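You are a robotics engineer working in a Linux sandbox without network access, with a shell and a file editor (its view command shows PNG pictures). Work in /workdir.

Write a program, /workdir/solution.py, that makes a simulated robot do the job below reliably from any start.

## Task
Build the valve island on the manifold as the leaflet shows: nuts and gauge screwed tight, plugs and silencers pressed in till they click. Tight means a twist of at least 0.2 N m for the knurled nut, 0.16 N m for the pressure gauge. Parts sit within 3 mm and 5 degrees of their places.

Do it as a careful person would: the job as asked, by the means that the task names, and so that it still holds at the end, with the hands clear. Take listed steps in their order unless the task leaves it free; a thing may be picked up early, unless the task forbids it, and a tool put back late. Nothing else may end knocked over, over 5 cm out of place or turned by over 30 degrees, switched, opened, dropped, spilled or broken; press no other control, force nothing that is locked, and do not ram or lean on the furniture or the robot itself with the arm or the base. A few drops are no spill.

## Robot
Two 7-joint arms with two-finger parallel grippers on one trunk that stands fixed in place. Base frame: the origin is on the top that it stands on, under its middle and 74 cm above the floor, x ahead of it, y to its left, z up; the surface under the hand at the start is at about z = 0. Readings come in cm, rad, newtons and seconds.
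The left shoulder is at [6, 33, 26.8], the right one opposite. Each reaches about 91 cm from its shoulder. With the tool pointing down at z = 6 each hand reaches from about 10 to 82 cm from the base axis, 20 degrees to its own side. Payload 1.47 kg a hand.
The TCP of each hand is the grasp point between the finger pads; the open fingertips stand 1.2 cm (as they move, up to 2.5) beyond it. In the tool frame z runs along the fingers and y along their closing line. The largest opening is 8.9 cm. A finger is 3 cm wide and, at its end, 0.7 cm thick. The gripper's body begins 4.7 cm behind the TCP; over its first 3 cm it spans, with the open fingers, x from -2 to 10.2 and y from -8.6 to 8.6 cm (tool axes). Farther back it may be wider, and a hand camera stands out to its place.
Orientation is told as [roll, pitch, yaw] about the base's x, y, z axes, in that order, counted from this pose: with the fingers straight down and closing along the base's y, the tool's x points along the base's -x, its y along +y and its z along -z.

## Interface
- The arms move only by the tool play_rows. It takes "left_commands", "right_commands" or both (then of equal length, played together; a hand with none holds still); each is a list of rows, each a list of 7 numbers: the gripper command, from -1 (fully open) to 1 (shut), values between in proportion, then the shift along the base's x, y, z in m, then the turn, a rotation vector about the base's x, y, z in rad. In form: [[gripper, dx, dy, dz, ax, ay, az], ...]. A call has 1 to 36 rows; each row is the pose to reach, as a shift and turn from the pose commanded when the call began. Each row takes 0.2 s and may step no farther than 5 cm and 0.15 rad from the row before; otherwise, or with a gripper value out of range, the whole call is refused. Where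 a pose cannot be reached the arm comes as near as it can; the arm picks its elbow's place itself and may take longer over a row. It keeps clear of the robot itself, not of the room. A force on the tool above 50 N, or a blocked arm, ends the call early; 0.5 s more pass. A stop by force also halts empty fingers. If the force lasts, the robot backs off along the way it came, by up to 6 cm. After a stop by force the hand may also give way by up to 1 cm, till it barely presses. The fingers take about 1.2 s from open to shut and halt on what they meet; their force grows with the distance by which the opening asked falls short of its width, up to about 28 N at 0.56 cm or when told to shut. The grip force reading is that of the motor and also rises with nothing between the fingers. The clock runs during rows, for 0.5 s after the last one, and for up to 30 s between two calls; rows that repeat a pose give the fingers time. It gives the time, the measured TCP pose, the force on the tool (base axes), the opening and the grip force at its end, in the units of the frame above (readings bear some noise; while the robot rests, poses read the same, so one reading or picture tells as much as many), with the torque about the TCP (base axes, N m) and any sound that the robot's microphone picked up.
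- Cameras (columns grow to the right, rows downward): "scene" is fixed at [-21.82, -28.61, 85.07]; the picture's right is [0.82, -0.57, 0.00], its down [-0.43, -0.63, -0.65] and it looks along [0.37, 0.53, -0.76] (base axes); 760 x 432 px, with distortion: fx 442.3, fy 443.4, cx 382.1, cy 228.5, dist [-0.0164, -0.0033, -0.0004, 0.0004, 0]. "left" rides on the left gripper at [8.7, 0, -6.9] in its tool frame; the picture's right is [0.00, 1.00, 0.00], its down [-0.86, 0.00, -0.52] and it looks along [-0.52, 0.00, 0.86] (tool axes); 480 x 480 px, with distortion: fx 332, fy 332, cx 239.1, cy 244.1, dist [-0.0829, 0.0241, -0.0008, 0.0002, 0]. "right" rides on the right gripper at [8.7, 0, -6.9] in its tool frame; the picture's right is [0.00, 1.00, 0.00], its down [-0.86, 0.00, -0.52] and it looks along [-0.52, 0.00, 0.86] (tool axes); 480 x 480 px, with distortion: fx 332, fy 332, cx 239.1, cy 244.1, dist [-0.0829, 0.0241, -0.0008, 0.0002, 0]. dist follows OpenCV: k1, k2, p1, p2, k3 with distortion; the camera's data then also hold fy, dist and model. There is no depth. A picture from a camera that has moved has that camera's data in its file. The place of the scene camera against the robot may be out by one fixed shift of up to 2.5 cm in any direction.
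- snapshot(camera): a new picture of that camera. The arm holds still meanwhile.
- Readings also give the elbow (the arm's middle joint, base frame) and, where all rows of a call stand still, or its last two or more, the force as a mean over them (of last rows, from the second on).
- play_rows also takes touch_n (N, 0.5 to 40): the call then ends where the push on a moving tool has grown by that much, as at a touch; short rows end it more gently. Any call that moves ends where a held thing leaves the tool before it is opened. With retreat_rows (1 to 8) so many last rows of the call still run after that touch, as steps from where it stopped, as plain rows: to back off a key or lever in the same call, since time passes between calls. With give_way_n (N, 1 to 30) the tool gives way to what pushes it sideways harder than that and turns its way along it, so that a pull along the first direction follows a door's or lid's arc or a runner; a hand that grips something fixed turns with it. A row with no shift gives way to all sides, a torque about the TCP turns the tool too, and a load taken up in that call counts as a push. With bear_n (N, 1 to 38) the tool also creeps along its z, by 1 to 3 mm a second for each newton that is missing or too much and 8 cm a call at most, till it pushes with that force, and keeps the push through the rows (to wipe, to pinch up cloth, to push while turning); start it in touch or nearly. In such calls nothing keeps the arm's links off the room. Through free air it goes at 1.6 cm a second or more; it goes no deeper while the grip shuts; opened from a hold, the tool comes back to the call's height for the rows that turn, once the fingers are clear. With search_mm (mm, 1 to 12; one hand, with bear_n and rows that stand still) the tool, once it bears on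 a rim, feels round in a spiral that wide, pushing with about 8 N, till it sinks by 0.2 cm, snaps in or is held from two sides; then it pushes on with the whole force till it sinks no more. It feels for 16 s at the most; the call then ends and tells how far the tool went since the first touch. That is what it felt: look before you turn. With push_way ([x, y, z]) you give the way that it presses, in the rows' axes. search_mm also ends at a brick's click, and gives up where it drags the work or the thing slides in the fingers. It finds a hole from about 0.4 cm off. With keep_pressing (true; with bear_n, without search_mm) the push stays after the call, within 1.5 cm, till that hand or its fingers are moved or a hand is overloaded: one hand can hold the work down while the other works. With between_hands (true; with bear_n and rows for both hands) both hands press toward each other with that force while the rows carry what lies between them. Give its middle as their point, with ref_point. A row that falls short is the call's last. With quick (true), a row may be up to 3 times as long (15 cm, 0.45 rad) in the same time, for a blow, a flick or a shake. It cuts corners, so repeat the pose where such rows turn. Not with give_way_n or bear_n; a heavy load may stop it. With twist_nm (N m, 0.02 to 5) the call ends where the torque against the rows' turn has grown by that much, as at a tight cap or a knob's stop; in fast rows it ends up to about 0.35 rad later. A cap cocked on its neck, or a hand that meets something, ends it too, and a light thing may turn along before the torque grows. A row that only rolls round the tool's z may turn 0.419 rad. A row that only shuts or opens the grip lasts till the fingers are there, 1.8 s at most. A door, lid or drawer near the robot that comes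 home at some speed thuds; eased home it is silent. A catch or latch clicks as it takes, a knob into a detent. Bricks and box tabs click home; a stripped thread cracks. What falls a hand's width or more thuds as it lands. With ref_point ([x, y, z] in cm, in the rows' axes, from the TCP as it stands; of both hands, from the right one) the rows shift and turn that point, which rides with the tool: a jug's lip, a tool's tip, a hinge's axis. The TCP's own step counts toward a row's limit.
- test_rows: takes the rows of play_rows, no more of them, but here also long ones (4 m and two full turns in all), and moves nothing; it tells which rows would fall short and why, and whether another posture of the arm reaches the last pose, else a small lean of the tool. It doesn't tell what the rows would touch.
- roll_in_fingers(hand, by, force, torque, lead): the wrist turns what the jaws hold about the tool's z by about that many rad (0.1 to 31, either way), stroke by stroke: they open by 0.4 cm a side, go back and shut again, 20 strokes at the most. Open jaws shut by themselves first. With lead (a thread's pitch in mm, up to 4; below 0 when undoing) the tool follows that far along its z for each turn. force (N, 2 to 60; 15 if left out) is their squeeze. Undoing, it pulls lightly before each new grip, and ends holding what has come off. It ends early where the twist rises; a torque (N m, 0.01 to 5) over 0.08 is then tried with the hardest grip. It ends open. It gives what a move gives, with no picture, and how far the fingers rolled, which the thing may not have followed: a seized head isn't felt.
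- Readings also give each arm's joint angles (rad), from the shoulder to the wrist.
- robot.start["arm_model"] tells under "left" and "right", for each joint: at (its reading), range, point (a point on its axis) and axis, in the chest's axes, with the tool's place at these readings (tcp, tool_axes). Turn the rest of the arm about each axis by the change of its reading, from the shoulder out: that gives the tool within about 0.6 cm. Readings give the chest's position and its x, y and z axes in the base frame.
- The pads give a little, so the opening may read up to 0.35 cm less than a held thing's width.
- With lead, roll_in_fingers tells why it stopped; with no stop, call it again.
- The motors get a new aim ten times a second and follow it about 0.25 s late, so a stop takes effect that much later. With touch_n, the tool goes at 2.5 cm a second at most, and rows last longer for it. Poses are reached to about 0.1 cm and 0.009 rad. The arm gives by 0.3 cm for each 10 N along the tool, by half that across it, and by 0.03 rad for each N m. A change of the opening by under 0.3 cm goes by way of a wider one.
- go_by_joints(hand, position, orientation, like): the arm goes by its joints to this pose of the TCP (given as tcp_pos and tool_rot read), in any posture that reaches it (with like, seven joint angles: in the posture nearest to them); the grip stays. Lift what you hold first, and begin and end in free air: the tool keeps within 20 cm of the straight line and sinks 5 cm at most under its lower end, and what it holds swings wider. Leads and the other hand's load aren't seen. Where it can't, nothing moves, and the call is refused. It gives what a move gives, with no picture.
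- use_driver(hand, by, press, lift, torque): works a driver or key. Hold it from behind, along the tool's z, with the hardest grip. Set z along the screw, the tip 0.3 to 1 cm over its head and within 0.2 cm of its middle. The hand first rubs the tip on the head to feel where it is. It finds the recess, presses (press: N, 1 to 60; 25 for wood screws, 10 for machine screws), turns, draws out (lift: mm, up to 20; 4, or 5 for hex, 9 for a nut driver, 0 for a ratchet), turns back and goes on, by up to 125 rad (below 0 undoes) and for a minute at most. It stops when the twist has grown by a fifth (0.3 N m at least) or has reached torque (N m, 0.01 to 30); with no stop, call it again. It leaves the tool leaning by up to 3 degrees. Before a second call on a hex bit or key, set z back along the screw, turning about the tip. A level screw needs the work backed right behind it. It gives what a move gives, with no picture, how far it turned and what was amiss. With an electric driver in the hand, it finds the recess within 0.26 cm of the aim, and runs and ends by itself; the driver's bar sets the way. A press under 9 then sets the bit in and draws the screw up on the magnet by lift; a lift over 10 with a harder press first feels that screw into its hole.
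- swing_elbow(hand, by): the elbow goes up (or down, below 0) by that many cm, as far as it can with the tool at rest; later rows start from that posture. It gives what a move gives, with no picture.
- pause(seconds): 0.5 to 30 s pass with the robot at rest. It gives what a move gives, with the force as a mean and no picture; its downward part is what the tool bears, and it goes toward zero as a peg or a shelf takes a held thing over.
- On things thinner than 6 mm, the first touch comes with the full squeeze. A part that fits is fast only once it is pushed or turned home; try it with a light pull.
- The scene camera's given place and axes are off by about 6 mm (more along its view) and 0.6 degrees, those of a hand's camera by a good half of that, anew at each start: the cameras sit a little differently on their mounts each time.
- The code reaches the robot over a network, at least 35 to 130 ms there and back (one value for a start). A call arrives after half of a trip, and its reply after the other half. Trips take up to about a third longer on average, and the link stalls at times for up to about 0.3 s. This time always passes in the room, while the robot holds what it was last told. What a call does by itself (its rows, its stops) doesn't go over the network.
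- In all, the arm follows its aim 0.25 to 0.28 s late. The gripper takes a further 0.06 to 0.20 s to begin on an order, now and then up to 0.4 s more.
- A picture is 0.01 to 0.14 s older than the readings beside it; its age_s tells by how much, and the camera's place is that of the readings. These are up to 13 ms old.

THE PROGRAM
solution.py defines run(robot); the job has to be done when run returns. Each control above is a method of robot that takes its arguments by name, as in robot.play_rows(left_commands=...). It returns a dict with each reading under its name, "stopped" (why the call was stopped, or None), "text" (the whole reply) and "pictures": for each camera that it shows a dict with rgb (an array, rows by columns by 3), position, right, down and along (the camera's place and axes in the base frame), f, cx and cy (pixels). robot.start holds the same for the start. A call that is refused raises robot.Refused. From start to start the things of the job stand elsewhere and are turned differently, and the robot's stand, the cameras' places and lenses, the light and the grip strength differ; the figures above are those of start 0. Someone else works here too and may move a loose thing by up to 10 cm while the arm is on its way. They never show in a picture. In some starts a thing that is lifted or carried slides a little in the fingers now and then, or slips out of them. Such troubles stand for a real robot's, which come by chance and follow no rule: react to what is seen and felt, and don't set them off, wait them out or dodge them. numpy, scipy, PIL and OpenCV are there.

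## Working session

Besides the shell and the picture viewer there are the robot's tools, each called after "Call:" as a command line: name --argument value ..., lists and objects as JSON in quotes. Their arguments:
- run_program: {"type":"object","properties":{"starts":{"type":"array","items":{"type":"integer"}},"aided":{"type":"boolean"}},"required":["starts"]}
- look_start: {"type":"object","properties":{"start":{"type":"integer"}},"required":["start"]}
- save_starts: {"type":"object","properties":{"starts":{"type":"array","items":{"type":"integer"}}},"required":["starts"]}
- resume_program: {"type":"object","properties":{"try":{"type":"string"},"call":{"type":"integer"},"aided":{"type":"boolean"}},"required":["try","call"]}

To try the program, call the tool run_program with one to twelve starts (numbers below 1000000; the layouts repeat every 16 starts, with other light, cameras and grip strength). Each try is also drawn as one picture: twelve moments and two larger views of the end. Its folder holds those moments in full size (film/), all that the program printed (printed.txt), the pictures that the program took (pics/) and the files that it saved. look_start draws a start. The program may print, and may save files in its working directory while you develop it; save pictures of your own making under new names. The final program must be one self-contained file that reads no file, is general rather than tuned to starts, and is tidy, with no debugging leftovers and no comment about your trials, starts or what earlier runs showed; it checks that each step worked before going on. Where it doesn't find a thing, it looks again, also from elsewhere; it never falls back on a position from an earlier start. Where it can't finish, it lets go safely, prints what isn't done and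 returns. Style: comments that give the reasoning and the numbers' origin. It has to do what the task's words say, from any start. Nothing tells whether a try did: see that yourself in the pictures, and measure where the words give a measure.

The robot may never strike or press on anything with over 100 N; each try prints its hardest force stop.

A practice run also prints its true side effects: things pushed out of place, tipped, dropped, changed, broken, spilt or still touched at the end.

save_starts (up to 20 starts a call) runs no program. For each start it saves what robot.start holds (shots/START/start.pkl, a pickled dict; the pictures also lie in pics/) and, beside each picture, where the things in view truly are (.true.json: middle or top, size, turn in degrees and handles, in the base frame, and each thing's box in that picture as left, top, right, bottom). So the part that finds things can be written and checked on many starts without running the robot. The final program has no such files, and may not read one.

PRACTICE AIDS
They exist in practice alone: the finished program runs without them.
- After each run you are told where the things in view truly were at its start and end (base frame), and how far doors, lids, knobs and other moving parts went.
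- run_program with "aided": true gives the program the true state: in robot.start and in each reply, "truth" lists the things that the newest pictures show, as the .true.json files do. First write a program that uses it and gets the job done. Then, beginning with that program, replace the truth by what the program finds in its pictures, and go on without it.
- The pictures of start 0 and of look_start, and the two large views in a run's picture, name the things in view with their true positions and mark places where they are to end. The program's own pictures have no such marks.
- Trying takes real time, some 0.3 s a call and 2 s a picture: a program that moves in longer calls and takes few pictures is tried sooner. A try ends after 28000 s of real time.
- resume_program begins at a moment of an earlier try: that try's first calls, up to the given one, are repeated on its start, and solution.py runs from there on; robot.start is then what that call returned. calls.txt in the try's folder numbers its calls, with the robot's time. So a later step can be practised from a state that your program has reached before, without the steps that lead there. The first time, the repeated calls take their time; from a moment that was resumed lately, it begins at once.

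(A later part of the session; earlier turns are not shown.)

```bash
cd /workdir; cat dev/src/80_handling.py
```

```text
# --------------------------------------------------------------------------------------
# Taking parts and putting them in
# --------------------------------------------------------------------------------------
TIGHT = {NUT: 0.2, GAUGE: 0.16}  # N m, as the task says
CLICKS = (PLUG, SILENCER)


class Seat:
    """A part's place on the manifold.

    The part meets the rim of its hole or the top of its stud `depth` cm above that place, and is
    surely in once it has sunk by `entry` more: about half of what it sinks without force.
    """

    def __init__(self, name, kind, pose, depth, entry):
        self.name, self.kind, self.pose, self.depth, self.entry = name, kind, pose, depth, entry
        # A thread is best started with the tool upright, which can turn it at once.
        self.site = Site(same_poses(kind, pose), depth + 0.7, 4.0, lean_cost=2.0 if kind in TIGHT else 0.5)
        self.part = None  # what is in it,
        self.suspect = False  # whether working on that has gone wrong,
        self.fast = False  # whether it has been felt to be home, clicked or tight,
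        self.done = False  # and whether it has then been found in its place


def approach(hand, access):
    """Travels to where an access begins, with the fingers as it wants them."""
    hand.other.park()
    if hand.held is None:
        hand.grip(min(access.opening, hand.asked))
    if effort(hand.joints - access.joints) > 0.05:
        hand.travel(access.joints)
    if hand.held is None:
        hand.grip(access.opening)


def close_in(hand, access, pose, step, name):
    """Goes on by feel to a pose. An access that doesn't get there is shunned from then on."""
    if hand.line(pose, step=step, touch_n=6):
        hand.shunned.append(access.joints)
        raise Trouble(f"the hand was stopped on its way to the {name}")


def withdraw(hand, way):
    """Goes back out along a way, straight up at first."""
    rise = way[1][2, 3] - hand.aim[2, 3]
    if rise > 0.1:
        hand.nudge(rise * Z, step=min(0.4 * rise + 0.3, 1.5))
    if hand.line(way[-1]):
        raise Trouble("the hand stopped on its way out")


def fit_held(picture, shape, pose):
    """Fits a held part's edges with no more freedom than a grasp's and the camera's errors need.

    The camera lies between the planes of the pads, so the fingers hide nothing of the part.
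    """
    across, closing, along = picture.tool[:3, :3].T
    freedom = np.array([(*0.06 * across, 0, 0, 0), (*0.1 * closing, 0, 0, 0), (*0.05 * along, 0, 0, 0),
                        (0, 0, 0, *0.01 * closing), (0, 0, 0, *0.01 * along)])
    return fit_edges(shape, pose, [picture], freedom, reaches=(4, 2.5, 1.5, 1.5))


def squared(hold, faces):
    """A hold with the faces drawn in between the pads and squared to them."""
    _, axis, _, middle = (hold @ faces.pose)[:3].T
    return shift(-middle[1] * Y) @ turn_about(middle, np.cross(axis, Y * np.sign(axis[1]))) @ hold


def take(hand, part, plan):
    """Grips a part, sees that it is between the fingers as planned, and lifts it."""
    access, faces = plan.accesses[0], plan.faces
    try:
        close_in(hand, access, access.way[1], 0.5, part.kind.name)
        close_in(hand, access, access.way[0], 0.3, part.kind.name)
        hand.settle(access.way[0])
        hand.grip(0.0)
        if not -0.4 < hand.opening - faces.width < 0.3:
            raise Trouble(f"the fingers shut to {hand.opening:.1f} cm on the {part.kind.name}")
        hold = squared(inverse(hand.pose) @ access.place, faces)
        picture = hand.snapshot("grip")
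        pose, support = fit_held(picture, part.kind.shape, hand.pose @ hold)
        log('   gripped', part.kind.name, 'support %.2f' % support, *difference(inverse(hand.pose) @ pose, hold), log_truth(part, picture, hand.pose @ hold))  #DBG
        # The same doubt three times over comes from the light rather than from the part.
        if support < 0.38 and hand.refusals < 2:
            hand.refusals += 1
            raise Trouble(f"the {part.kind.name} is not between the fingers as it should be")
        hand.held, hand.faces, hand.hold, hand.sure, hand.refusals = part, faces, hold, True, 0
        hand.cell.room.parts.remove(part)
    except Trouble:
        hand.grip(access.opening)
        part.sharpness = min(part.sharpness, SHARP / 2)
        raise
    finally:
        withdraw(hand, access.way)


def let_go(hand, opening):
    """Opens the fingers and tells the room where the part is."""
    part, hand.held = hand.held, None
    part.pose = hand.pose @ hand.hold
    hand.cell.room.parts.append(part)
    hand.grip(opening)
    return part


def follow_slip(hand):
    """Sees whether the held part has slid or tipped between the pads, and if so notes its hold.

    One picture hardly tells a shift along the line of sight, so slips count by how likely they
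    are: weight pulls a part down and tips it about the pads, but doesn't push it aside.
    """
    picture, shape = hand.snapshot("hold"), hand.held.kind.shape
    known, (_, closing, _, pads) = hand.pose @ hand.hold, hand.pose[:3].T
    slips = np.array(list(itertools.product(np.arange(-1, 7) * 0.25, *[np.arange(-3, 4) * 0.3] * 2)))
    doubts = 0.08 + np.abs(slips) @ (0.03, 0.4, 0.12) + 0.1 * (slips[:, 0] < 0)
    found, best = known, fit_held(picture, shape, known)[1]
    log('   hold', hand.held.kind.name, 'support %.2f' % best, log_truth(hand.held, picture, known))  #DBG
    for doubt, (drop, aside, tip) in sorted(zip(doubts, slips), key=lambda slip: slip[0]):
        if 0.85 - doubt < best:  # no picture bears out more of the edges than that
            break
        guess = shift(aside * np.cross(closing, Z) - drop * Z) @ turn_about(pads, tip / shape.radius * closing)
        pose, support = fit_held(picture, shape, guess @ known)
        if support - doubt > best and support > 0.5:
            found, best = pose, support - doubt
    if found is not known:
        hand.hold = squared(inverse(hand.pose) @ fit_held(picture, shape, found)[0], hand.faces)
        log('   SLIP', 'merit %.2f' % best, *difference(hand.pose @ hand.hold, known), log_truth(hand.held, picture, hand.pose @ hand.hold))  #DBG
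    return found is not known


def set_down(hand, access):
    """Sets the held part on the open table, where whatever it touches first is the table."""
    try:
        if not hand.line(access.way[1], step=0.5, touch_n=6):
            hand.line(moved(access.way[0], -0.8 * Z), step=0.12, touch_n=2.5)
        part = let_go(hand, access.opening)
        part.pose, part.sharpness = moved(part.pose, (access.place - part.pose)[2, 3] * Z), SHARP / 2
        part.moves, part.in_the_way = part.moves + 1, False
    finally:
        withdraw(hand, access.way)


def plan_shove(cell, part):
    """How to push a part 7 cm toward the open with the backs of the shut fingers. That is planned
    like a grasp of nothing behind it, which has to serve before and after the push."""
    solids, corners = cell.room.solids([part]), apply(part.pose, part.kind.shape.corners)
    standing = [solid for solid in solids + COLUMNS if solid.high[2] > part.middle[2]]
    here = shift((*part.middle[:2], corners[:, 2].min()))
    lengthwise = max(part.pose[:2, :3].T, key=lambda axis: round(np.linalg.norm(axis), 1))
    best = NO_PLAN
    for angle in math.atan2(*lengthwise[::-1]) + np.arange(8) * math.pi / 4:
        ahead = turn(Z, angle)[:3, 0]
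        room = clearance(corners + np.arange(8)[:, None, None] * ahead, np.zeros(len(corners)), standing)
        if room.min() < min(room[0], 0) - 0.1 or not cell.room.on_table(part.middle + 7 * ahead, 6):
            continue
        behind = (((corners - part.middle) @ ahead).min() - 1.8) * ahead
        tools = [shift(behind + (0.5 + 1.5 * abs(math.sin(lean))) * Z) @ turn(Z, angle + side)
                 @ turn(Y, lean) @ FINGERS_DOWN @ shift(-fingertip(0.0) * Z)
                 for lean in np.arange(-3, 4) * 0.26 for side in (math.pi / 2, -math.pi / 2)]
        nothing = Faces((0, 0, 0), "y", 0.0, (0, 0))
        grasps = Grasps(tools, [nothing] * 14, [AMPLE - room[-1]] * 14, np.arange(14))
        sites = [Site(shift(way * ahead)[None] @ here, 3.5, 4.0, margins=(0.0,)) for way in (0, 4, 8)]
        plan = plan_grasp(cell.hands, part.kind, grasps, sites, solids)
        if plan.cost < best.cost:
            best = plan
    return best


def shove(part, plan):
    """Pushes a part as planned, till something holds it up at the latest."""
    hand, (begin, _, end) = plan.hand, plan.accesses
    approach(hand, begin)
    way = begin.way
    try:
        close_in(hand, begin, way[1], 0.5, part.kind.name)
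        close_in(hand, begin, way[0], 0.3, part.kind.name)
        hand.line(end.way[0], step=0.5, touch_n=8)
        by = (hand.aim - way[0])[:3, 3] * (1, 1, 0)
        hand.nudge(-0.8 * unit(by))
        way = shift(by - 0.8 * unit(by)) @ way
        part.pose, part.sharpness = moved(part.pose, by - unit(by)), 0.0
    finally:
        withdraw(hand, way)


class Insertion:
    """Putting the held part into its seat, by feel."""

    def __init__(self, hand, seat, access):
        self.hand, self.seat, self.access = hand, seat, access
        self.clicked = False

    @property
    def height(self):
        """How far the part stands above its place, if it has not slid in the fingers."""
        return (self.hand.pose @ self.hand.hold)[2, 3] - self.seat.pose[2, 3]

    def listen(self):
        self.clicked |= bool(re.search(r"heard:.*(snap|click)", self.hand.cell.reply["text"]))
        log('      height', self.height, 'clicked' if self.clicked else '')  #DBG

    def sink(self, to, force, step=0.12):
        """Lowers the part to a height, or till it bears. The robot stops 0.25 s late, which at
        0.12 cm a row adds some 4 N. Returns whether it bore."""
        stopped = self.hand.nudge((to - self.height) * Z, step=step, touch_n=force)
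        self.listen()
        return bool(stopped)

    def search(self):
        """Has the robot feel round with the part, and push it in as far as it will go."""
        hand, force = self.hand, 16 if self.seat.kind is PLUG else 10
        still = [(0.0, hand.aim)] * 2
        found = hand.play(still, bear_n=force, search_mm=4, push_way=[0, 0, -1])
        self.listen()
        if not found:  # the spiral has ended anywhere, and may be pushing the part aside
            hand.play(still * 3, give_way_n=2)
            hand.aim = hand.pose

    def run(self):
        hand, seat = self.hand, self.seat
        try:
            self.find_entry()
            if seat.kind in TIGHT:
                self.start_thread()
            else:
                seat.fast = self.click() if seat.kind in CLICKS else self.slide()
            seat.part = let_go(hand, self.access.opening)
            seat.part.pose, seat.part.fitted = seat.pose, True
        except Trouble:
            hand.sure = False
            raise
        finally:
            withdraw(hand, self.access.way)

    def find_entry(self):
        """Studs and holes have 0.05 cm of play, so a part often lands on their chamfer and needs
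        a search. That reaches 0.4 cm; more tries lie along the pads, where a part may slide.

        A part that hangs lower than thought meets the rim early, so the first touch counts.
        """
        hand, seat = self.hand, self.seat
        home, rim = self.access.place @ inverse(hand.hold), seat.depth
        for offset in (0, 0.4, -0.4):
            above = moved(home, offset * unit(np.cross(home[:3, 1], Z)) + (rim + 0.45) * Z)
            if not hand.line(above, step=0.5, touch_n=6):
                hand.settle(above)
                self.sink(seat.depth - seat.entry - 0.4, 4)
            rim = max(rim, self.height)
            if rim > seat.depth + 1.0:
                hand.shunned.append(self.access.joints)
                raise Trouble(f"something is in the way over the place of the {seat.name}")
            if self.height > seat.depth - seat.entry:
                self.search()
            if self.height < rim - seat.entry:
                return
            hand.nudge((rim + 0.45 - self.height) * Z)
        raise Trouble(f"the {seat.name} finds no way in")

    def slide(self):
        """Down the stud, where a search frees a part that binds, and onto the pin that holds the
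        part straight."""
        hand = self.hand
        stud = apply(self.seat.pose, self.seat.kind.shape.prisms[1].base)
        for _ in range(2):
            if self.height > 1.1 and self.sink(1.0, 8, step=0.5):
                self.search()
        for yaw in (0, 0, 0.025, -0.05, 0.075, -0.1, 0.05):  # half a degree is 0.04 cm at the pin
            if yaw:
                hand.line(shift(0.2 * Z) @ turn_about(stud, yaw * Z) @ hand.aim, step=0.2)
            bore = self.sink(-0.5, 10, step=0.15)
            if self.height < 0.15:
                return bore and self.height > -0.2
            # The stud, which guides the part by now, is to have its way with the tool.
            hand.line(moved(hand.aim, (hand.pose - hand.aim)[:3, 3] * (1, 1, 0)))
        if self.height > 0.9:
            raise Trouble(f"the {self.seat.name} sticks {self.height:.1f} cm above its place")
        return False

    def click(self):
        """Pushes the part past its catch, which takes up to 15 N; the pads slip at about 20 N."""
        if not self.clicked or self.height > 0.13:
            self.sink(-0.6, 15)
        if abs(self.height) > 0.15:
            return False
        if not self.clicked:  # a click may go unheard: a light pull tells
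            self.clicked = bool(self.hand.nudge(0.5 * Z, step=0.07, touch_n=3)) and self.height < 0.2
            self.sink(-0.3, 5)
        return self.clicked

    def start_thread(self):
        """Turns the part under a light push, as far as there is room, before it is let go."""
        hand, axis = self.hand, self.seat.pose[:3, 3]
        poses = np.array([turn_about(axis, -angle * Z) @ hand.aim for angle in np.arange(1, 13) * 0.125])
        joints, solids, count = hand.joints, hand.surroundings(), 0
        balls = hand_balls(self.access.opening)
        for pose in poses:
            (joints,), (valid,) = hand.arm.solve(pose[None], seed=joints)
            if not valid or abs(joints[6]) > 2.6 or hand.slack(joints[None], solids, balls)[0] < 0.1:
                break
            count += 1
        if count:
            hand.play([(0.0, moved(pose, -0.1 * Z)) for pose in poses[:count]], twist_nm=0.2)
            turned = turn_about(axis, difference(hand.aim, self.access.way[0])[1] * Z)
            self.access = self.access._replace(way=turned @ self.access.way)


def plan_upright(cell, seat, point, width, opening, spans):
    """A hand, and its access with the fingers straight down to a point in a seat's frame, from
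    which it can roll clockwise by one of these numbers of sixteenths of half a turn."""
    rolls = turn(Z, -np.arange(32) * math.pi / 16)
    tools = seat.pose @ shift(point) @ rolls @ FINGERS_DOWN @ shift(-fingertip(width) * Z)
    ways = Site(None, 3.5, 1.5).ways(tools)
    slack = way_slack(ways, width, opening, cell.room.solids([seat.part]), 0.05)
    best = (np.inf, None, None, 0)
    for hand, posture in itertools.product(cell.hands, POSTURES):
        costs, joints = arm_costs(hand, ways, [posture])
        costs = np.where(slack > 0.05, costs + 1.2 * np.maximum(0.5 - slack, 0), np.inf)
        for begin, span in itertools.product(range(32), spans):
            index = (begin + np.arange(span + 1)) % 32
            cost = costs[index].max() + (24 / span if span else 0)  # short strokes take longer
            if cost < best[0] and np.abs(np.diff(joints[index], axis=0)).max(initial=0) < 0.5:
                best = (cost, hand, Access(cost, seat.pose, ways[:, begin], joints[begin], opening), span)
    if best[1] is None:
        raise Trouble(f"no hand gets at the {seat.name} from above")
    log('   upright', best[1].name, 'cost', best[0], 'span', best[3], best[2].joints)  #DBG
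    return best[1:]


def press(cell, seat):
    """Presses on a seat's part with the shut fingertips, hard enough for a catch if it has one.
    Returns by how much its top then stands too high."""
    # Valves and coils are pressed over the pin that they sit on, clear of their stud.
    shape = seat.kind.shape
    point = (-1.7, 0, shape.prisms[0].length) if shape.radius > 3.5 else (0, 0, shape.corners[:, 2].max())
    hand, access, _ = plan_upright(cell, seat, point, 0.0, 0.0, [0])
    approach(hand, access)
    try:
        if not hand.line(moved(access.way[0], 1.7 * Z), step=0.5, touch_n=6):
            hand.settle(hand.aim)
            hand.line(moved(access.way[0], -1.2 * Z), step=0.15, touch_n=4 if seat.kind in TIGHT else 20)
        log('   pressed', seat.name, hand.pose[2, 3] - access.way[0][2, 3])  #DBG
        return hand.pose[2, 3] - access.way[0][2, 3]
    finally:
        withdraw(hand, access.way)


class Screwing:
    """Running a nut or the gauge down its thread, stroke by stroke, and tightening it."""

    def __init__(self, cell, seat):
        self.seat, self.tight = seat, TIGHT[seat.kind]
        faces = FACES[seat.kind][0]
        # The pads are long enough to cover the part all the way down its thread.
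        tips = (0, 0, 0.45 if seat.kind is NUT else 1.9)
        self.hand, self.access, span = plan_upright(cell, seat, tips, faces.width, faces.width + 0.9,
                                                    (16, 12, 8, 6, 4))
        self.width = faces.width
        self.stroke = 0.985 * span * math.pi / 16  # just short of half a turn at the most
        self.angle = self.turned = 0.0

    def poses(self, to, step):
        """The tool's poses from here to an angle of the stroke. Going forward it sinks a little
        faster than the thread does, so as to keep a light push on it."""
        angles = np.linspace(self.angle, to, math.ceil(abs(to - self.angle) / step) + 1)
        return [moved(self.centre, -0.03 * angle * Z, -angle * Z) for angle in (*angles[1:], to)]

    def turn(self, to, step, **options):
        """Turns the part on to an angle of the stroke. Returns whether that was cut short."""
        stopped = self.hand.play([(0.0, pose) for pose in self.poses(to, step)], **options)
        if stopped:
            halfway = moved(self.centre, spin=-self.stroke / 2 * Z)
            to = self.stroke / 2 - difference(self.hand.aim, halfway)[1][2]
        self.angle, self.turned = to, self.turned + to - self.angle
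        return bool(stopped)

    def regrip(self):
        """Opens, rolls back to the stroke's beginning and shuts."""
        hand = self.hand
        back = [(self.access.opening, pose) for pose in [hand.aim] * 2 + self.poses(0.0, 0.4)]
        if hand.play(back * bool(self.angle) + [(0.0, self.centre)] * 2):
            raise Trouble(f"the fingers met something round the {self.seat.name}")
        self.angle = 0.0
        if abs(hand.opening - self.width) > 0.4:
            raise Trouble(f"the fingers shut to {hand.opening:.1f} cm on the {self.seat.name}")

    def tighten(self):
        """Turns on in small steps and reads the twist at rest. Returns the most that it held for
        two steps; that is all the pads can give once they ride over the nut's corners, which they
        do every eighth of a turn."""
        twists, most = [], 0.0
        while most < 1.5 * self.tight and len(twists) < 22:
            if self.angle > self.stroke - 0.05:
                self.regrip()
            self.turn(self.angle + 0.05, 0.06)
            twists.append(self.hand.reading("torque")[2])
            most = max(most, np.mean(twists[-2:]) if len(twists) > 1 else 0)
        log('   twists', np.array(twists), 'most', most, 'turned', self.turned)  #DBG
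        return most

    def run(self):
        """Returns True once the part is tight, or False if the arm has to come anew first."""
        hand, access = self.hand, self.access
        approach(hand, access)
        self.seat.suspect = True
        try:
            close_in(hand, access, access.way[0], 0.5, self.seat.name)
            hand.settle(access.way[0])
            self.centre = hand.aim
            # The threads take 41 and 25 rad. The gauge's wide drum doesn't slip in the pads, so
            # it is turned slowly enough for a stop to come in time.
            while self.turned < 60:
                self.regrip()
                if self.turned and abs(hand.joints[2] - access.joints[2]) > 0.6:
                    return False  # the robot has let the elbow wander
                if self.turn(self.stroke, 0.4 if self.seat.kind is NUT else 0.22, twist_nm=0.13):
                    if self.tighten() > 1.1 * self.tight:
                        return True
            raise Trouble(f"the {self.seat.name} turns without getting tight")
        finally:
            hand.grip(access.opening)
            way = access.way.copy()
            way[:, :3, :3] = hand.aim[:3, :3]
            withdraw(hand, way)
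```

```bash
cd /workdir; cat dev/src/70_grasps.py dev/src/39_match.py
```

```text
# --------------------------------------------------------------------------------------
# Choosing a hand, a grasp and the arm's posture. Costs are in points: a plain grasp from
# above in the open has about 1, and one that is only just possible about 10.
# --------------------------------------------------------------------------------------
class Faces:
    """Two opposite sides of a part that the pads can hold, and the patch that both offer."""

    def __init__(self, middle, axis, width, patch, cost=0.0, best=0.0):
        self.pose = shift(middle) @ {"x": turn(Z, math.pi / 2), "y": np.eye(4),
                                     "z": turn(X, math.pi / 2)}[axis]
        self.width, self.half, self.cost = width, np.array(patch) / 2, cost
        self.best = best * X  # where on the patch the grip does most good


# Long parts are held between their middle and their hole. The other pairs of faces serve to
# right a part that lies on its side.
VALVE_FACES = [Faces((0, 0, 1.49), "y", 2.56, (8.36, 2.98), best=1.0),
               Faces((-2.7, 0, 1.49), "z", 2.98, (2.4, 2.56), cost=1)]
FACES = {
    BLUE_VALVE: VALVE_FACES, GOLD_VALVE: VALVE_FACES,
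    COIL: [Faces((0, 0, 1.38), "y", 2.79, (7.58, 2.75), best=0.9),
           Faces((0, 0, 1.38), "z", 2.75, (7.58, 2.79), cost=1)],
    PLUG: [Faces((0, 0, 1.98), "y", 2.2, (2.4, 2.39)),
           Faces((-0.535, 0, 2.0), "x", 3.47, (1.2, 1.2), cost=2),
           Faces((0, 0, 1.585), "z", 3.17, (0.75, 1.15), cost=2)],
    NUT: [Faces((0, 0, 1.05), "y", 2.5, (0, 1.1))],
    SILENCER: [Faces((0, 0, 2.8), "y", 1.6, (0, 2.8))],
    GAUGE: [Faces((0, 0, 2.9), "y", 4.2, (0, 1.7))],
}


def plane_grid(half, counts):
    x, z = np.meshgrid(*(np.linspace(-h, h, n) for h, n in zip(half, counts)))
    return np.column_stack([x.ravel(), np.zeros(x.size), z.ravel()])


class Grasps:
    """Ways of holding a part: the tool's poses in its frame, with their faces and costs.

    Grasps of one group differ a little in where the pads lie, and not in how the tool is turned.
    """

    def __init__(self, tools, faces, costs, groups, leeway=0.1):
        self.tools, self.faces = np.array(tools), np.array(faces)
        self.leeway = leeway  # clearance to spare for a grasp that comes out a little different
        self.costs, self.groups = np.array(costs, float), np.array(groups)
        self.widths = np.array([pair.width for pair in faces])


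@functools.lru_cache(maxsize=None)
def grasps_for(kind):
    """Grasps from all round each pair of faces, rated by how much of them the pads cover."""
    rows, groups, body = [], itertools.count(1, 3), kind.solid(np.eye(4), 0.3)
    for faces in FACES[kind]:
        patch = plane_grid(faces.half, (25, 15))
        tips = plane_grid(faces.half + (0.9, 0.2), (11 if faces.half[0] else 7, 13))
        most = min(1.0, 2.7 / max(2 * faces.half[0], 0.1))
        balls = hand_balls(faces.width + 1.2)
        palm = balls[balls[:, 2] < -2]
        for angle, side in itertools.product(np.arange(24) * math.pi / 12, (0, math.pi)):
            tool = turn(Y, angle) @ FINGERS_DOWN @ turn(Z, side)
            across, _, along = np.moveaxis((patch - tips[:, None]) @ tool[:3, :3], -1, 0)
            covered = (np.abs(across) < 1.35) & (along < 0) & (along > -3.2)
            share = np.minimum(covered.mean(1) / most, 1)
            weights = covered / np.maximum(covered.sum(1, keepdims=True), 1)
            costs = (faces.cost + 2.5 * (1 - share) + 0.5 * np.abs((weights * across).sum(1))
                     + 0.25 * np.linalg.norm(weights @ patch - faces.best, axis=1))
            tools = faces.pose @ shift(tips) @ tool @ shift(-fingertip(faces.width) * Z)
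            good = (share > 0.28) & (clearance(apply(tools, palm[:, :3]), palm[:, 3], [body]) > 0)
            group = next(groups) + np.clip(np.round((tips - faces.best)[:, 0] / 4.5), -1, 1).astype(int)
            rows += [(tools[i], faces, costs[i], group[i]) for i in np.flatnonzero(good)]
    return Grasps(*zip(*rows))


def same_poses(kind, pose):
    """The poses that a part may be taken to have: a round one can be held at any spin."""
    count = 1 if not kind.round else 16 if abs(pose[2, 2]) > 0.99 else 2
    return pose @ turn(Z, np.arange(count) * math.tau / count)


# A way of getting at a part: its pose, the tool's poses from the part out to where it hovers,
# the joint angles there, and how far the fingers stand open.
Access = collections.namedtuple("Access", "cost place way joints opening")


class Site:
    """Where a part is taken or left: the poses that it may have there, and the hand's way out,
    which rises straight up and then draws back along the fingers."""

    def __init__(self, places, rise, back, margins=(0.8, 0.5), lean_cost=0.5):
        self.places, self.rise, self.back = places, rise, back
        self.margins = margins  # by how much the fingers stand wider than the part, best first
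        self.lean_cost = lean_cost

    def ways(self, tools):
        risen = shift(self.rise * Z) @ tools
        return np.array([tools, risen, risen @ shift(-self.back / 2 * Z), risen @ shift(-self.back * Z)])

    def admits(self, grasps, most_lean):
        """At which places each grasp has its pads side by side, leans little enough, and leaves
        the hand above the table. This is quick, and rules out most of them."""
        rows = self.places[:, 2] @ grasps.tools  # the tool's axes and origin, upward
        fit = (-rows[..., 2] > math.cos(most_lean)) & (np.abs(rows[..., 1]) < 0.1)
        for width in set(grasps.widths):
            some, balls = fit & (grasps.widths == width)[:, None], hand_balls(width)
            fit[some] = (rows[some][:, :3] @ balls[:, :3].T - balls[:, 3]).min(1) > -rows[some][:, 3]
        return fit

    def tightness(self, grasps, chosen, admitted, solids):
        """Cost and opening for the chosen grasps at each place, as far as the hand alone goes."""
        tools, widths, fit = grasps.tools[chosen], grasps.widths[chosen], admitted[chosen]
        costs, openings = np.full(fit.shape, np.inf), np.zeros(fit.shape)
        for width, (rank, margin) in itertools.product(set(widths), enumerate(self.margins)):
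            row, place = np.nonzero(fit & (widths == width)[:, None] & np.isinf(costs))
            ways = self.ways(self.places[place] @ tools[row])
            slack = way_slack(ways, width, width + margin, solids, grasps.leeway)
            row, place, slack = (values[slack > grasps.leeway] for values in (row, place, slack))
            costs[row, place] = 0.7 * rank + 1.2 * np.maximum(0.5 - slack, 0)
            openings[row, place] = width + margin
        return costs, openings

    def accesses(self, hand, kind, grasps, chosen, admitted, solids):
        """The hand's best access for each of the chosen grasps that has one."""
        tightness, openings = self.tightness(grasps, chosen, admitted, solids)
        row, place = np.nonzero(np.isfinite(tightness))
        index = chosen[row]
        ways = self.ways(self.places[place] @ grasps.tools[index])
        (costs, joints), leans = arm_costs(hand, ways), lean_of(ways[0])
        costs += tightness[row, place] + 2 * leans ** 2 + self.lean_cost * (leans > 0.1)
        found, load = {}, kind.balls
        for i in np.argsort(costs)[:np.isfinite(costs).sum()]:
            if index[i] not in found:
                carried = apply(ways[2:, i] @ inverse(grasps.tools[index[i]]), load[:, :3])
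                if clearance(carried, load[:, 3], solids).min() > 0:
                    found[index[i]] = Access(costs[i], self.places[place[i]], ways[:, i], joints[i],
                                             openings[row[i], place[i]])
        return found


def way_slack(ways, width, opening, solids, needed):
    """Least clearance of the hand along each of some ways, shut on a width or open."""
    balls = np.vstack([hand_balls(width), hand_balls(opening)])
    tips = balls[:, 2] > fingertip(opening) - 0.5
    slack = np.full(ways.shape[1], AMPLE)
    # Most ways fail at the fingertips, so those are tried first.
    checks = ([(ways[0], balls[tips], solids)]
              + [(tools, hand_balls(opening), solids + COLUMNS) for tools in ways]
              + [(tools, hand_balls(FULL_OPENING), GUARDED) for tools in ways])
    for tools, some, against in checks:
        alive = np.flatnonzero(slack > needed)
        centres = apply(tools[alive], some[:, :3])
        slack[alive] = np.minimum(slack[alive], clearance(centres, some[:, 3], against))
    return slack


def strain(joints):
    """Cost of a posture. The robot swings the elbow once the last joint is beyond 1.7 rad; the
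    arm is soft when stretched and near itself when folded; a straight wrist has to whirl."""
    elbow, wrist, roll = joints[..., 3], np.abs(joints[..., 5]), np.abs(joints[..., 6])
    return (1.5 * np.maximum(roll - 1.7, 0) + 4 * np.maximum(1.2 - elbow, 0)
            + 12 * np.maximum(elbow - 2.97, 0) + 10 * np.maximum(0.35 - wrist, 0))


def arm_costs(hand, ways, postures=POSTURES):
    """Cost of the arm's best posture for each of some ways, and its joint angles at their ends."""
    other_arm = hand.other.arm.solids(hand.other.parking_place())
    solids, balls = hand.cell.room.solids() + other_arm, hand_balls(FULL_OPENING)
    costs, ends = np.full(ways.shape[1], np.inf), np.zeros((ways.shape[1], 7))
    apart = np.min([clearance(apply(tools, balls[:, :3]), balls[:, 3], other_arm) for tools in ways], 0)
    for posture in postures:
        base = 2 * abs(posture[0]) + 1.5 * posture[1]
        index = np.flatnonzero((costs > base) & (apart > 0))
        joints, worst = None, np.zeros(len(index))
        for tools in ways:
            if not len(index):
                break
            last = joints
            joints, valid = hand.arm.solve(tools[index], posture, seed=last)
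            if last is not None:
                valid &= np.abs(joints - last).max(1) < 0.9
            index, joints, worst = index[valid], joints[valid], worst[valid]
            if len(index):
                slack = hand.arm.clearance(joints, solids)
                worst = np.maximum(worst, strain(joints) + 0.5 * (AMPLE - slack))
                index, joints, worst = (values[slack > 0.3] for values in (index, joints, worst))
        if len(index):
            total = (base + worst + 0.3 * (AMPLE - apart[index])
                     + 0.25 * effort(joints - hand.joints) + hand.reluctance(joints))
            better = total < costs[index]
            costs[index[better]], ends[index[better]] = total[better], joints[better]
    return costs, ends


# A hand with its access to each of one or two sites, by the same grasp.
Plan = collections.namedtuple("Plan", "cost hand faces accesses")
NO_PLAN = Plan(np.inf, None, None, None)


def shortlist(grasps, sites, admitted, solids, limit):
    """Of each group the grasp that does best at all the sites, as far as the hand alone goes.
    The cheap ones are tried first, which mostly rules out the rest."""
    bounds, best = np.full(grasps.groups.max() + 1, limit), {}
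    left = np.flatnonzero(np.all([fit.any(1) for fit in admitted], 0))
    left = left[np.lexsort((grasps.costs[left], grasps.groups[left]))]
    ranks = np.arange(len(left)) - np.searchsorted(grasps.groups[left], grasps.groups[left])
    for low, high in ((0, 3), (3, 12), (12, 40), (40, np.inf)):
        batch = left[(ranks >= low) & (ranks < high)]
        totals = grasps.costs[batch]
        for site, fit in sorted(zip(sites, admitted), key=lambda pair: len(pair[0].places)):
            hopeful = totals < bounds[grasps.groups[batch]]
            batch = batch[hopeful]
            totals = totals[hopeful] + site.tightness(grasps, batch, fit, solids)[0].min(1)
        for index, group, total in zip(batch, grasps.groups[batch], totals):
            if total < bounds[group]:
                bounds[group], best[group] = total, index
    return np.array(list(best.values()), int)


def plan_grasp(hands, kind, grasps, sites, solids):
    """The best hand and grasp that serve at all these sites. Leaning ones are slow to go
    through, so they are only tried where no plain one does well."""
    best = NO_PLAN
    for most_lean, enough in ((0.1, 3.5), (0.6, 5.0), (1.6, np.inf)):
        admitted = [site.admits(grasps, most_lean) for site in sites]
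        chosen = shortlist(grasps, sites, admitted, solids, best.cost)
        for hand in hands:
            left, found = chosen, []
            for site, fit in zip(sites, admitted):
                found.append(site.accesses(hand, kind, grasps, left, fit, solids))
                left = np.array(list(found[-1]), int)
            for index in left:
                accesses = [by_grasp[index] for by_grasp in found]
                cost = grasps.costs[index] + sum(access.cost for access in accesses)
                if cost < best.cost:
                    best = Plan(cost, hand, grasps.faces[index], accesses)
        if best.cost < enough:
            break
    return best


# --------------------------------------------------------------------------------------
# Recognising things by their colours
# --------------------------------------------------------------------------------------
class Evidence:
    """By how much each material explains each pixel better than what is expected there."""

    def __init__(self, picture, expected):
        self.picture = picture
        self.known = known = (expected != UNKNOWN) & (picture.clear > 0)
        costs = picture.costs.astype(np.float32)
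        present = np.take_along_axis(costs, np.where(known, expected, 0)[..., None], 2)
        # No pixel counts for more than 4 either way: glare and shade spoil some of them.
        present = np.minimum(present, costs.min(-1, keepdims=True) + 4)
        self.gains = np.maximum(present - costs, -4) * known[..., None]

    def cut_out(self, point, radius, scale):
        """The gains round a point, scaled; and the pixel at that cut-out's corner."""
        half = math.ceil(radius * self.picture.scale_at(point) * scale)
        corner = self.picture.project(point) - half / scale
        size = round((2 * half + 1) / scale)
        left, top = np.clip(np.round(corner + 0.5 - 0.5 / scale), -size, 480).astype(int)
        window = np.zeros((size, size, len(MATERIALS)), np.float32)
        inside = self.gains[max(top, 0):max(top + size, 0), max(left, 0):max(left + size, 0)]
        window[max(-top, 0):, max(-left, 0):][:inside.shape[0], :inside.shape[1]] = inside
        layers = [cv2.resize(window[..., i:i + 4], (2 * half + 1,) * 2, interpolation=cv2.INTER_AREA)
                  for i in range(0, len(MATERIALS), 4)]
        return np.dstack(layers), corner

    def score(self, shape, pose):
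        """What a shape at a pose gains in all (times cm2) and per pixel, and the share in view."""
        picture = self.picture
        canvas = np.zeros_like(picture.clear)
        shape.paint(canvas, pose, picture, 1 + np.arange(len(shape.prisms)))
        rows, columns = np.nonzero((canvas > 0) & self.known)
        prisms = canvas[rows, columns] - 1
        gains = self.gains[rows, columns, shape.materials[prisms]]
        density = picture.scale_at(apply(pose, shape.middle))
        # Small marks tell one end from the other, so they count more once they show sharply.
        marks = (gains - self.gains[rows, columns, shape.materials[0]]) @ shape.marks[prisms]
        whole = cv2.contourArea(cv2.convexHull(picture.project(apply(pose, shape.corners)).astype(np.float32)))
        return ((gains.sum() + np.clip(density / 4 - 1, 0, 3) * marks) / density ** 2,
                gains.sum() / max(len(rows), 1), min(len(rows) / max(0.85 * whole, 1), 1.0))

    def match(self, shape, poses, pixel, reach):
        """Slides each of some poses on its level, within `reach` cm of where it shows at a pixel.

        Returns (score, pose) for the best place of each.
        """
        picture = self.picture
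        middles = apply(poses, shape.middle)
        aims = np.array([picture.on_level(pixel, height) for height in middles[:, 2]])
        poses, density = shift(aims - middles) @ poses, picture.scale_at(aims[0])
        scale = min(1.0, 16 / (shape.radius * density))  # 32 pixels across tell enough
        gains, corner = self.cut_out(aims[0], 1.5 * shape.radius + reach, scale)
        size, steps = len(gains), math.ceil(reach * density * scale)
        slides = np.mgrid[-steps:steps + 1, -steps:steps + 1].reshape(2, -1).T
        jumps = (slides @ (size, 1)) * len(MATERIALS)
        found = []
        for pose, aim in zip(poses, aims):
            canvas = np.full((size - 2 * steps,) * 2, UNKNOWN, np.uint8)
            shape.paint(canvas, pose, picture, shape.materials, corner + steps / scale, scale)
            rows, columns = np.nonzero(canvas != UNKNOWN)
            index = ((rows + steps) * size + columns + steps) * len(MATERIALS) + canvas[rows, columns]
            scores = gains.ravel()[jumps[:, None] + index].sum(1)
            there = picture.on_level(pixel + slides[scores.argmax(), ::-1] / scale, aim[2])
            found.append((scores.max() / (scale * density) ** 2, shift(there - aim) @ pose))
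        return found

    def guesses(self, pixel, levels, kinds):
        """Rough (score, kind, pose) of the parts that may show round a pixel, the best first."""
        there = self.picture.on_level(pixel, levels[0] + 1.5)
        density, found = self.picture.scale_at(there), []
        for kind in kinds:
            # Skip a kind whose own colours could not make a good match, or the best, here.
            shape = kind.shape
            scale = min(1.0, 8 / (shape.radius * density))
            gains = np.maximum(self.cut_out(there, 1.3 * shape.radius, scale)[0], 0) / (scale * density) ** 2
            bound = min(gains[..., shape.materials].max(-1).sum(),
                        np.minimum(gains.sum((0, 1)), 4 * shape.areas).sum())
            if bound < max([0.6 * shape.radius ** 2] + [0.7 * guess[0] for guess in found]):
                continue
            for level, poses in itertools.product(levels, kind.guesses):
                matches = self.match(shape, shift((0, 0, level)) @ poses, pixel, 0.5 * shape.radius + 0.3)
                scores = np.array([score for score, _ in matches])
                peaks = np.flatnonzero((scores >= np.roll(scores, 1)) & (scores >= np.roll(scores, -1)))
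                # Parts are mostly upright, so those guesses go to the front.
                favour = 1.25 if poses is kind.guesses[0] else 1.0
                found += [(favour * scores[i], kind, matches[i][1])
                          for i in peaks[np.argsort(-scores[peaks])[:3]]]
        return sorted(found, key=lambda guess: -guess[0])

    def judge(self, kind, pose):
        """Fits a guess to the edges. Returns its merit, and the part if it is good enough."""
        picture, shape = self.picture, kind.shape
        middle = apply(pose, shape.middle)
        density = picture.scale_at(middle)
        if shape.radius > 3:  # the ends of a long part are too far off for the edges to catch
            poses = np.array([turn_about(middle, yaw * Z) @ pose for yaw in (-0.1, -0.05, 0, 0.05, 0.1)])
            pose = max(self.match(shape, poses, picture.project(middle), 0.6), key=lambda m: m[0])[1]
        reach = max(2.0, 0.3 * density)
        pose, support = fit_edges(shape, pose, [picture], reaches=(reach, 0.7 * reach, 2, 1.5, 1.5))
        total, mean, share = self.score(shape, pose)
        # Being upright settles the near ties of coarse pictures.
        merit = total + 2 * shape.edges(pose, picture)[2].sum() * (support - 0.22)
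        merit *= 1 + 1.5 * (tilt_of(pose) < 0.01) / density
        log('      guess', kind.name, log_pose(pose), 'total', total, 'mean', mean, 'share', share, 'sup', support, 'merit', merit) if _VERBOSE else None  #DBG
        if share < 0.5 or support < 0.38 or mean * support < 0.6 * kind.contrast:
            return merit, None
        part = Part(kind, pose, density * share ** 3 * min(support / 0.6, 1) ** 2)
        part.quality = (mean, share, support)  #DBG
        return merit, part

    def identify(self, pixel, levels, kinds=KINDS, expected=None):
        """The part that best explains what shows round a pixel, lying on one of these levels."""
        guesses = self.guesses(pixel, levels, kinds)
        tries = [(kind, pose) for score, kind, pose in guesses[:10] if score > 0.6 * guesses[0][0]]
        if expected is not None:
            tries.append((expected.kind, expected.pose))
        return max([(0.0, None)] + [self.judge(*guess) for guess in tries], key=lambda found: found[0])[1]

    def surprises(self, pixel_size):
        """Pixels at the middles of the patches that the room does not explain, largest first."""
        odd = (self.gains[..., MATERIAL["metal"]:].max(-1) > 2.5).astype(np.uint8)
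        disc = cv2.getStructuringElement(cv2.MORPH_ELLIPSE, (max(3, int(0.6 / pixel_size) | 1),) * 2)
        _, _, stats, middles = cv2.connectedComponentsWithStats(cv2.morphologyEx(odd, cv2.MORPH_OPEN, disc))
        areas = stats[1:, cv2.CC_STAT_AREA] * pixel_size ** 2
        return [middles[1 + i] for i in np.argsort(-areas) if areas[i] > 1.1]


def find_fixture(shape, yaws, evidences):
    """The pose of a large thing on the table that the pictures together support best."""
    def total(pose):
        return sum(evidence.score(shape, pose)[0] for evidence in evidences)

    candidates = []
    for evidence in evidences:
        likeness = cv2.blur(evidence.gains[..., shape.materials[-1]], (61, 61))
        pixel = np.array(np.unravel_index(likeness.argmax(), likeness.shape)[::-1], float)
        if likeness.max() > 0.5:
            for reach in (0.7 * shape.radius, 0.2 * shape.radius):
                pose = max(evidence.match(shape, turn(Z, yaws), pixel, reach), key=lambda m: m[0])[1]
                pixel = evidence.picture.project(apply(pose, shape.middle))
            candidates.append(pose)
    if not candidates:
        return None
    pose = max(candidates, key=total)
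    best = total(pose)
    for step in (4, 2, 1, 1):  # the perspective shifts with the place, so climb in all pictures
        for change in itertools.chain(*[np.vstack([np.eye(3), -np.eye(3)]) * step] * 3):
            trial = pose @ flat(change[0], change[1], 0, change[2] / shape.radius)
            if total(trial) > best:
                pose, best = trial, total(trial)
    pictures = [evidence.picture for evidence in evidences]
    pose, support = fit_edges(shape, pose, pictures, reaches=(8, 5, 3, 2, 2))
    log('   fixture support', support, 'total', total(pose) / len(evidences), [np.array(e.score(shape, pose)[1:]) for e in evidences])  #DBG
    return pose if support > 0.2 else None
```

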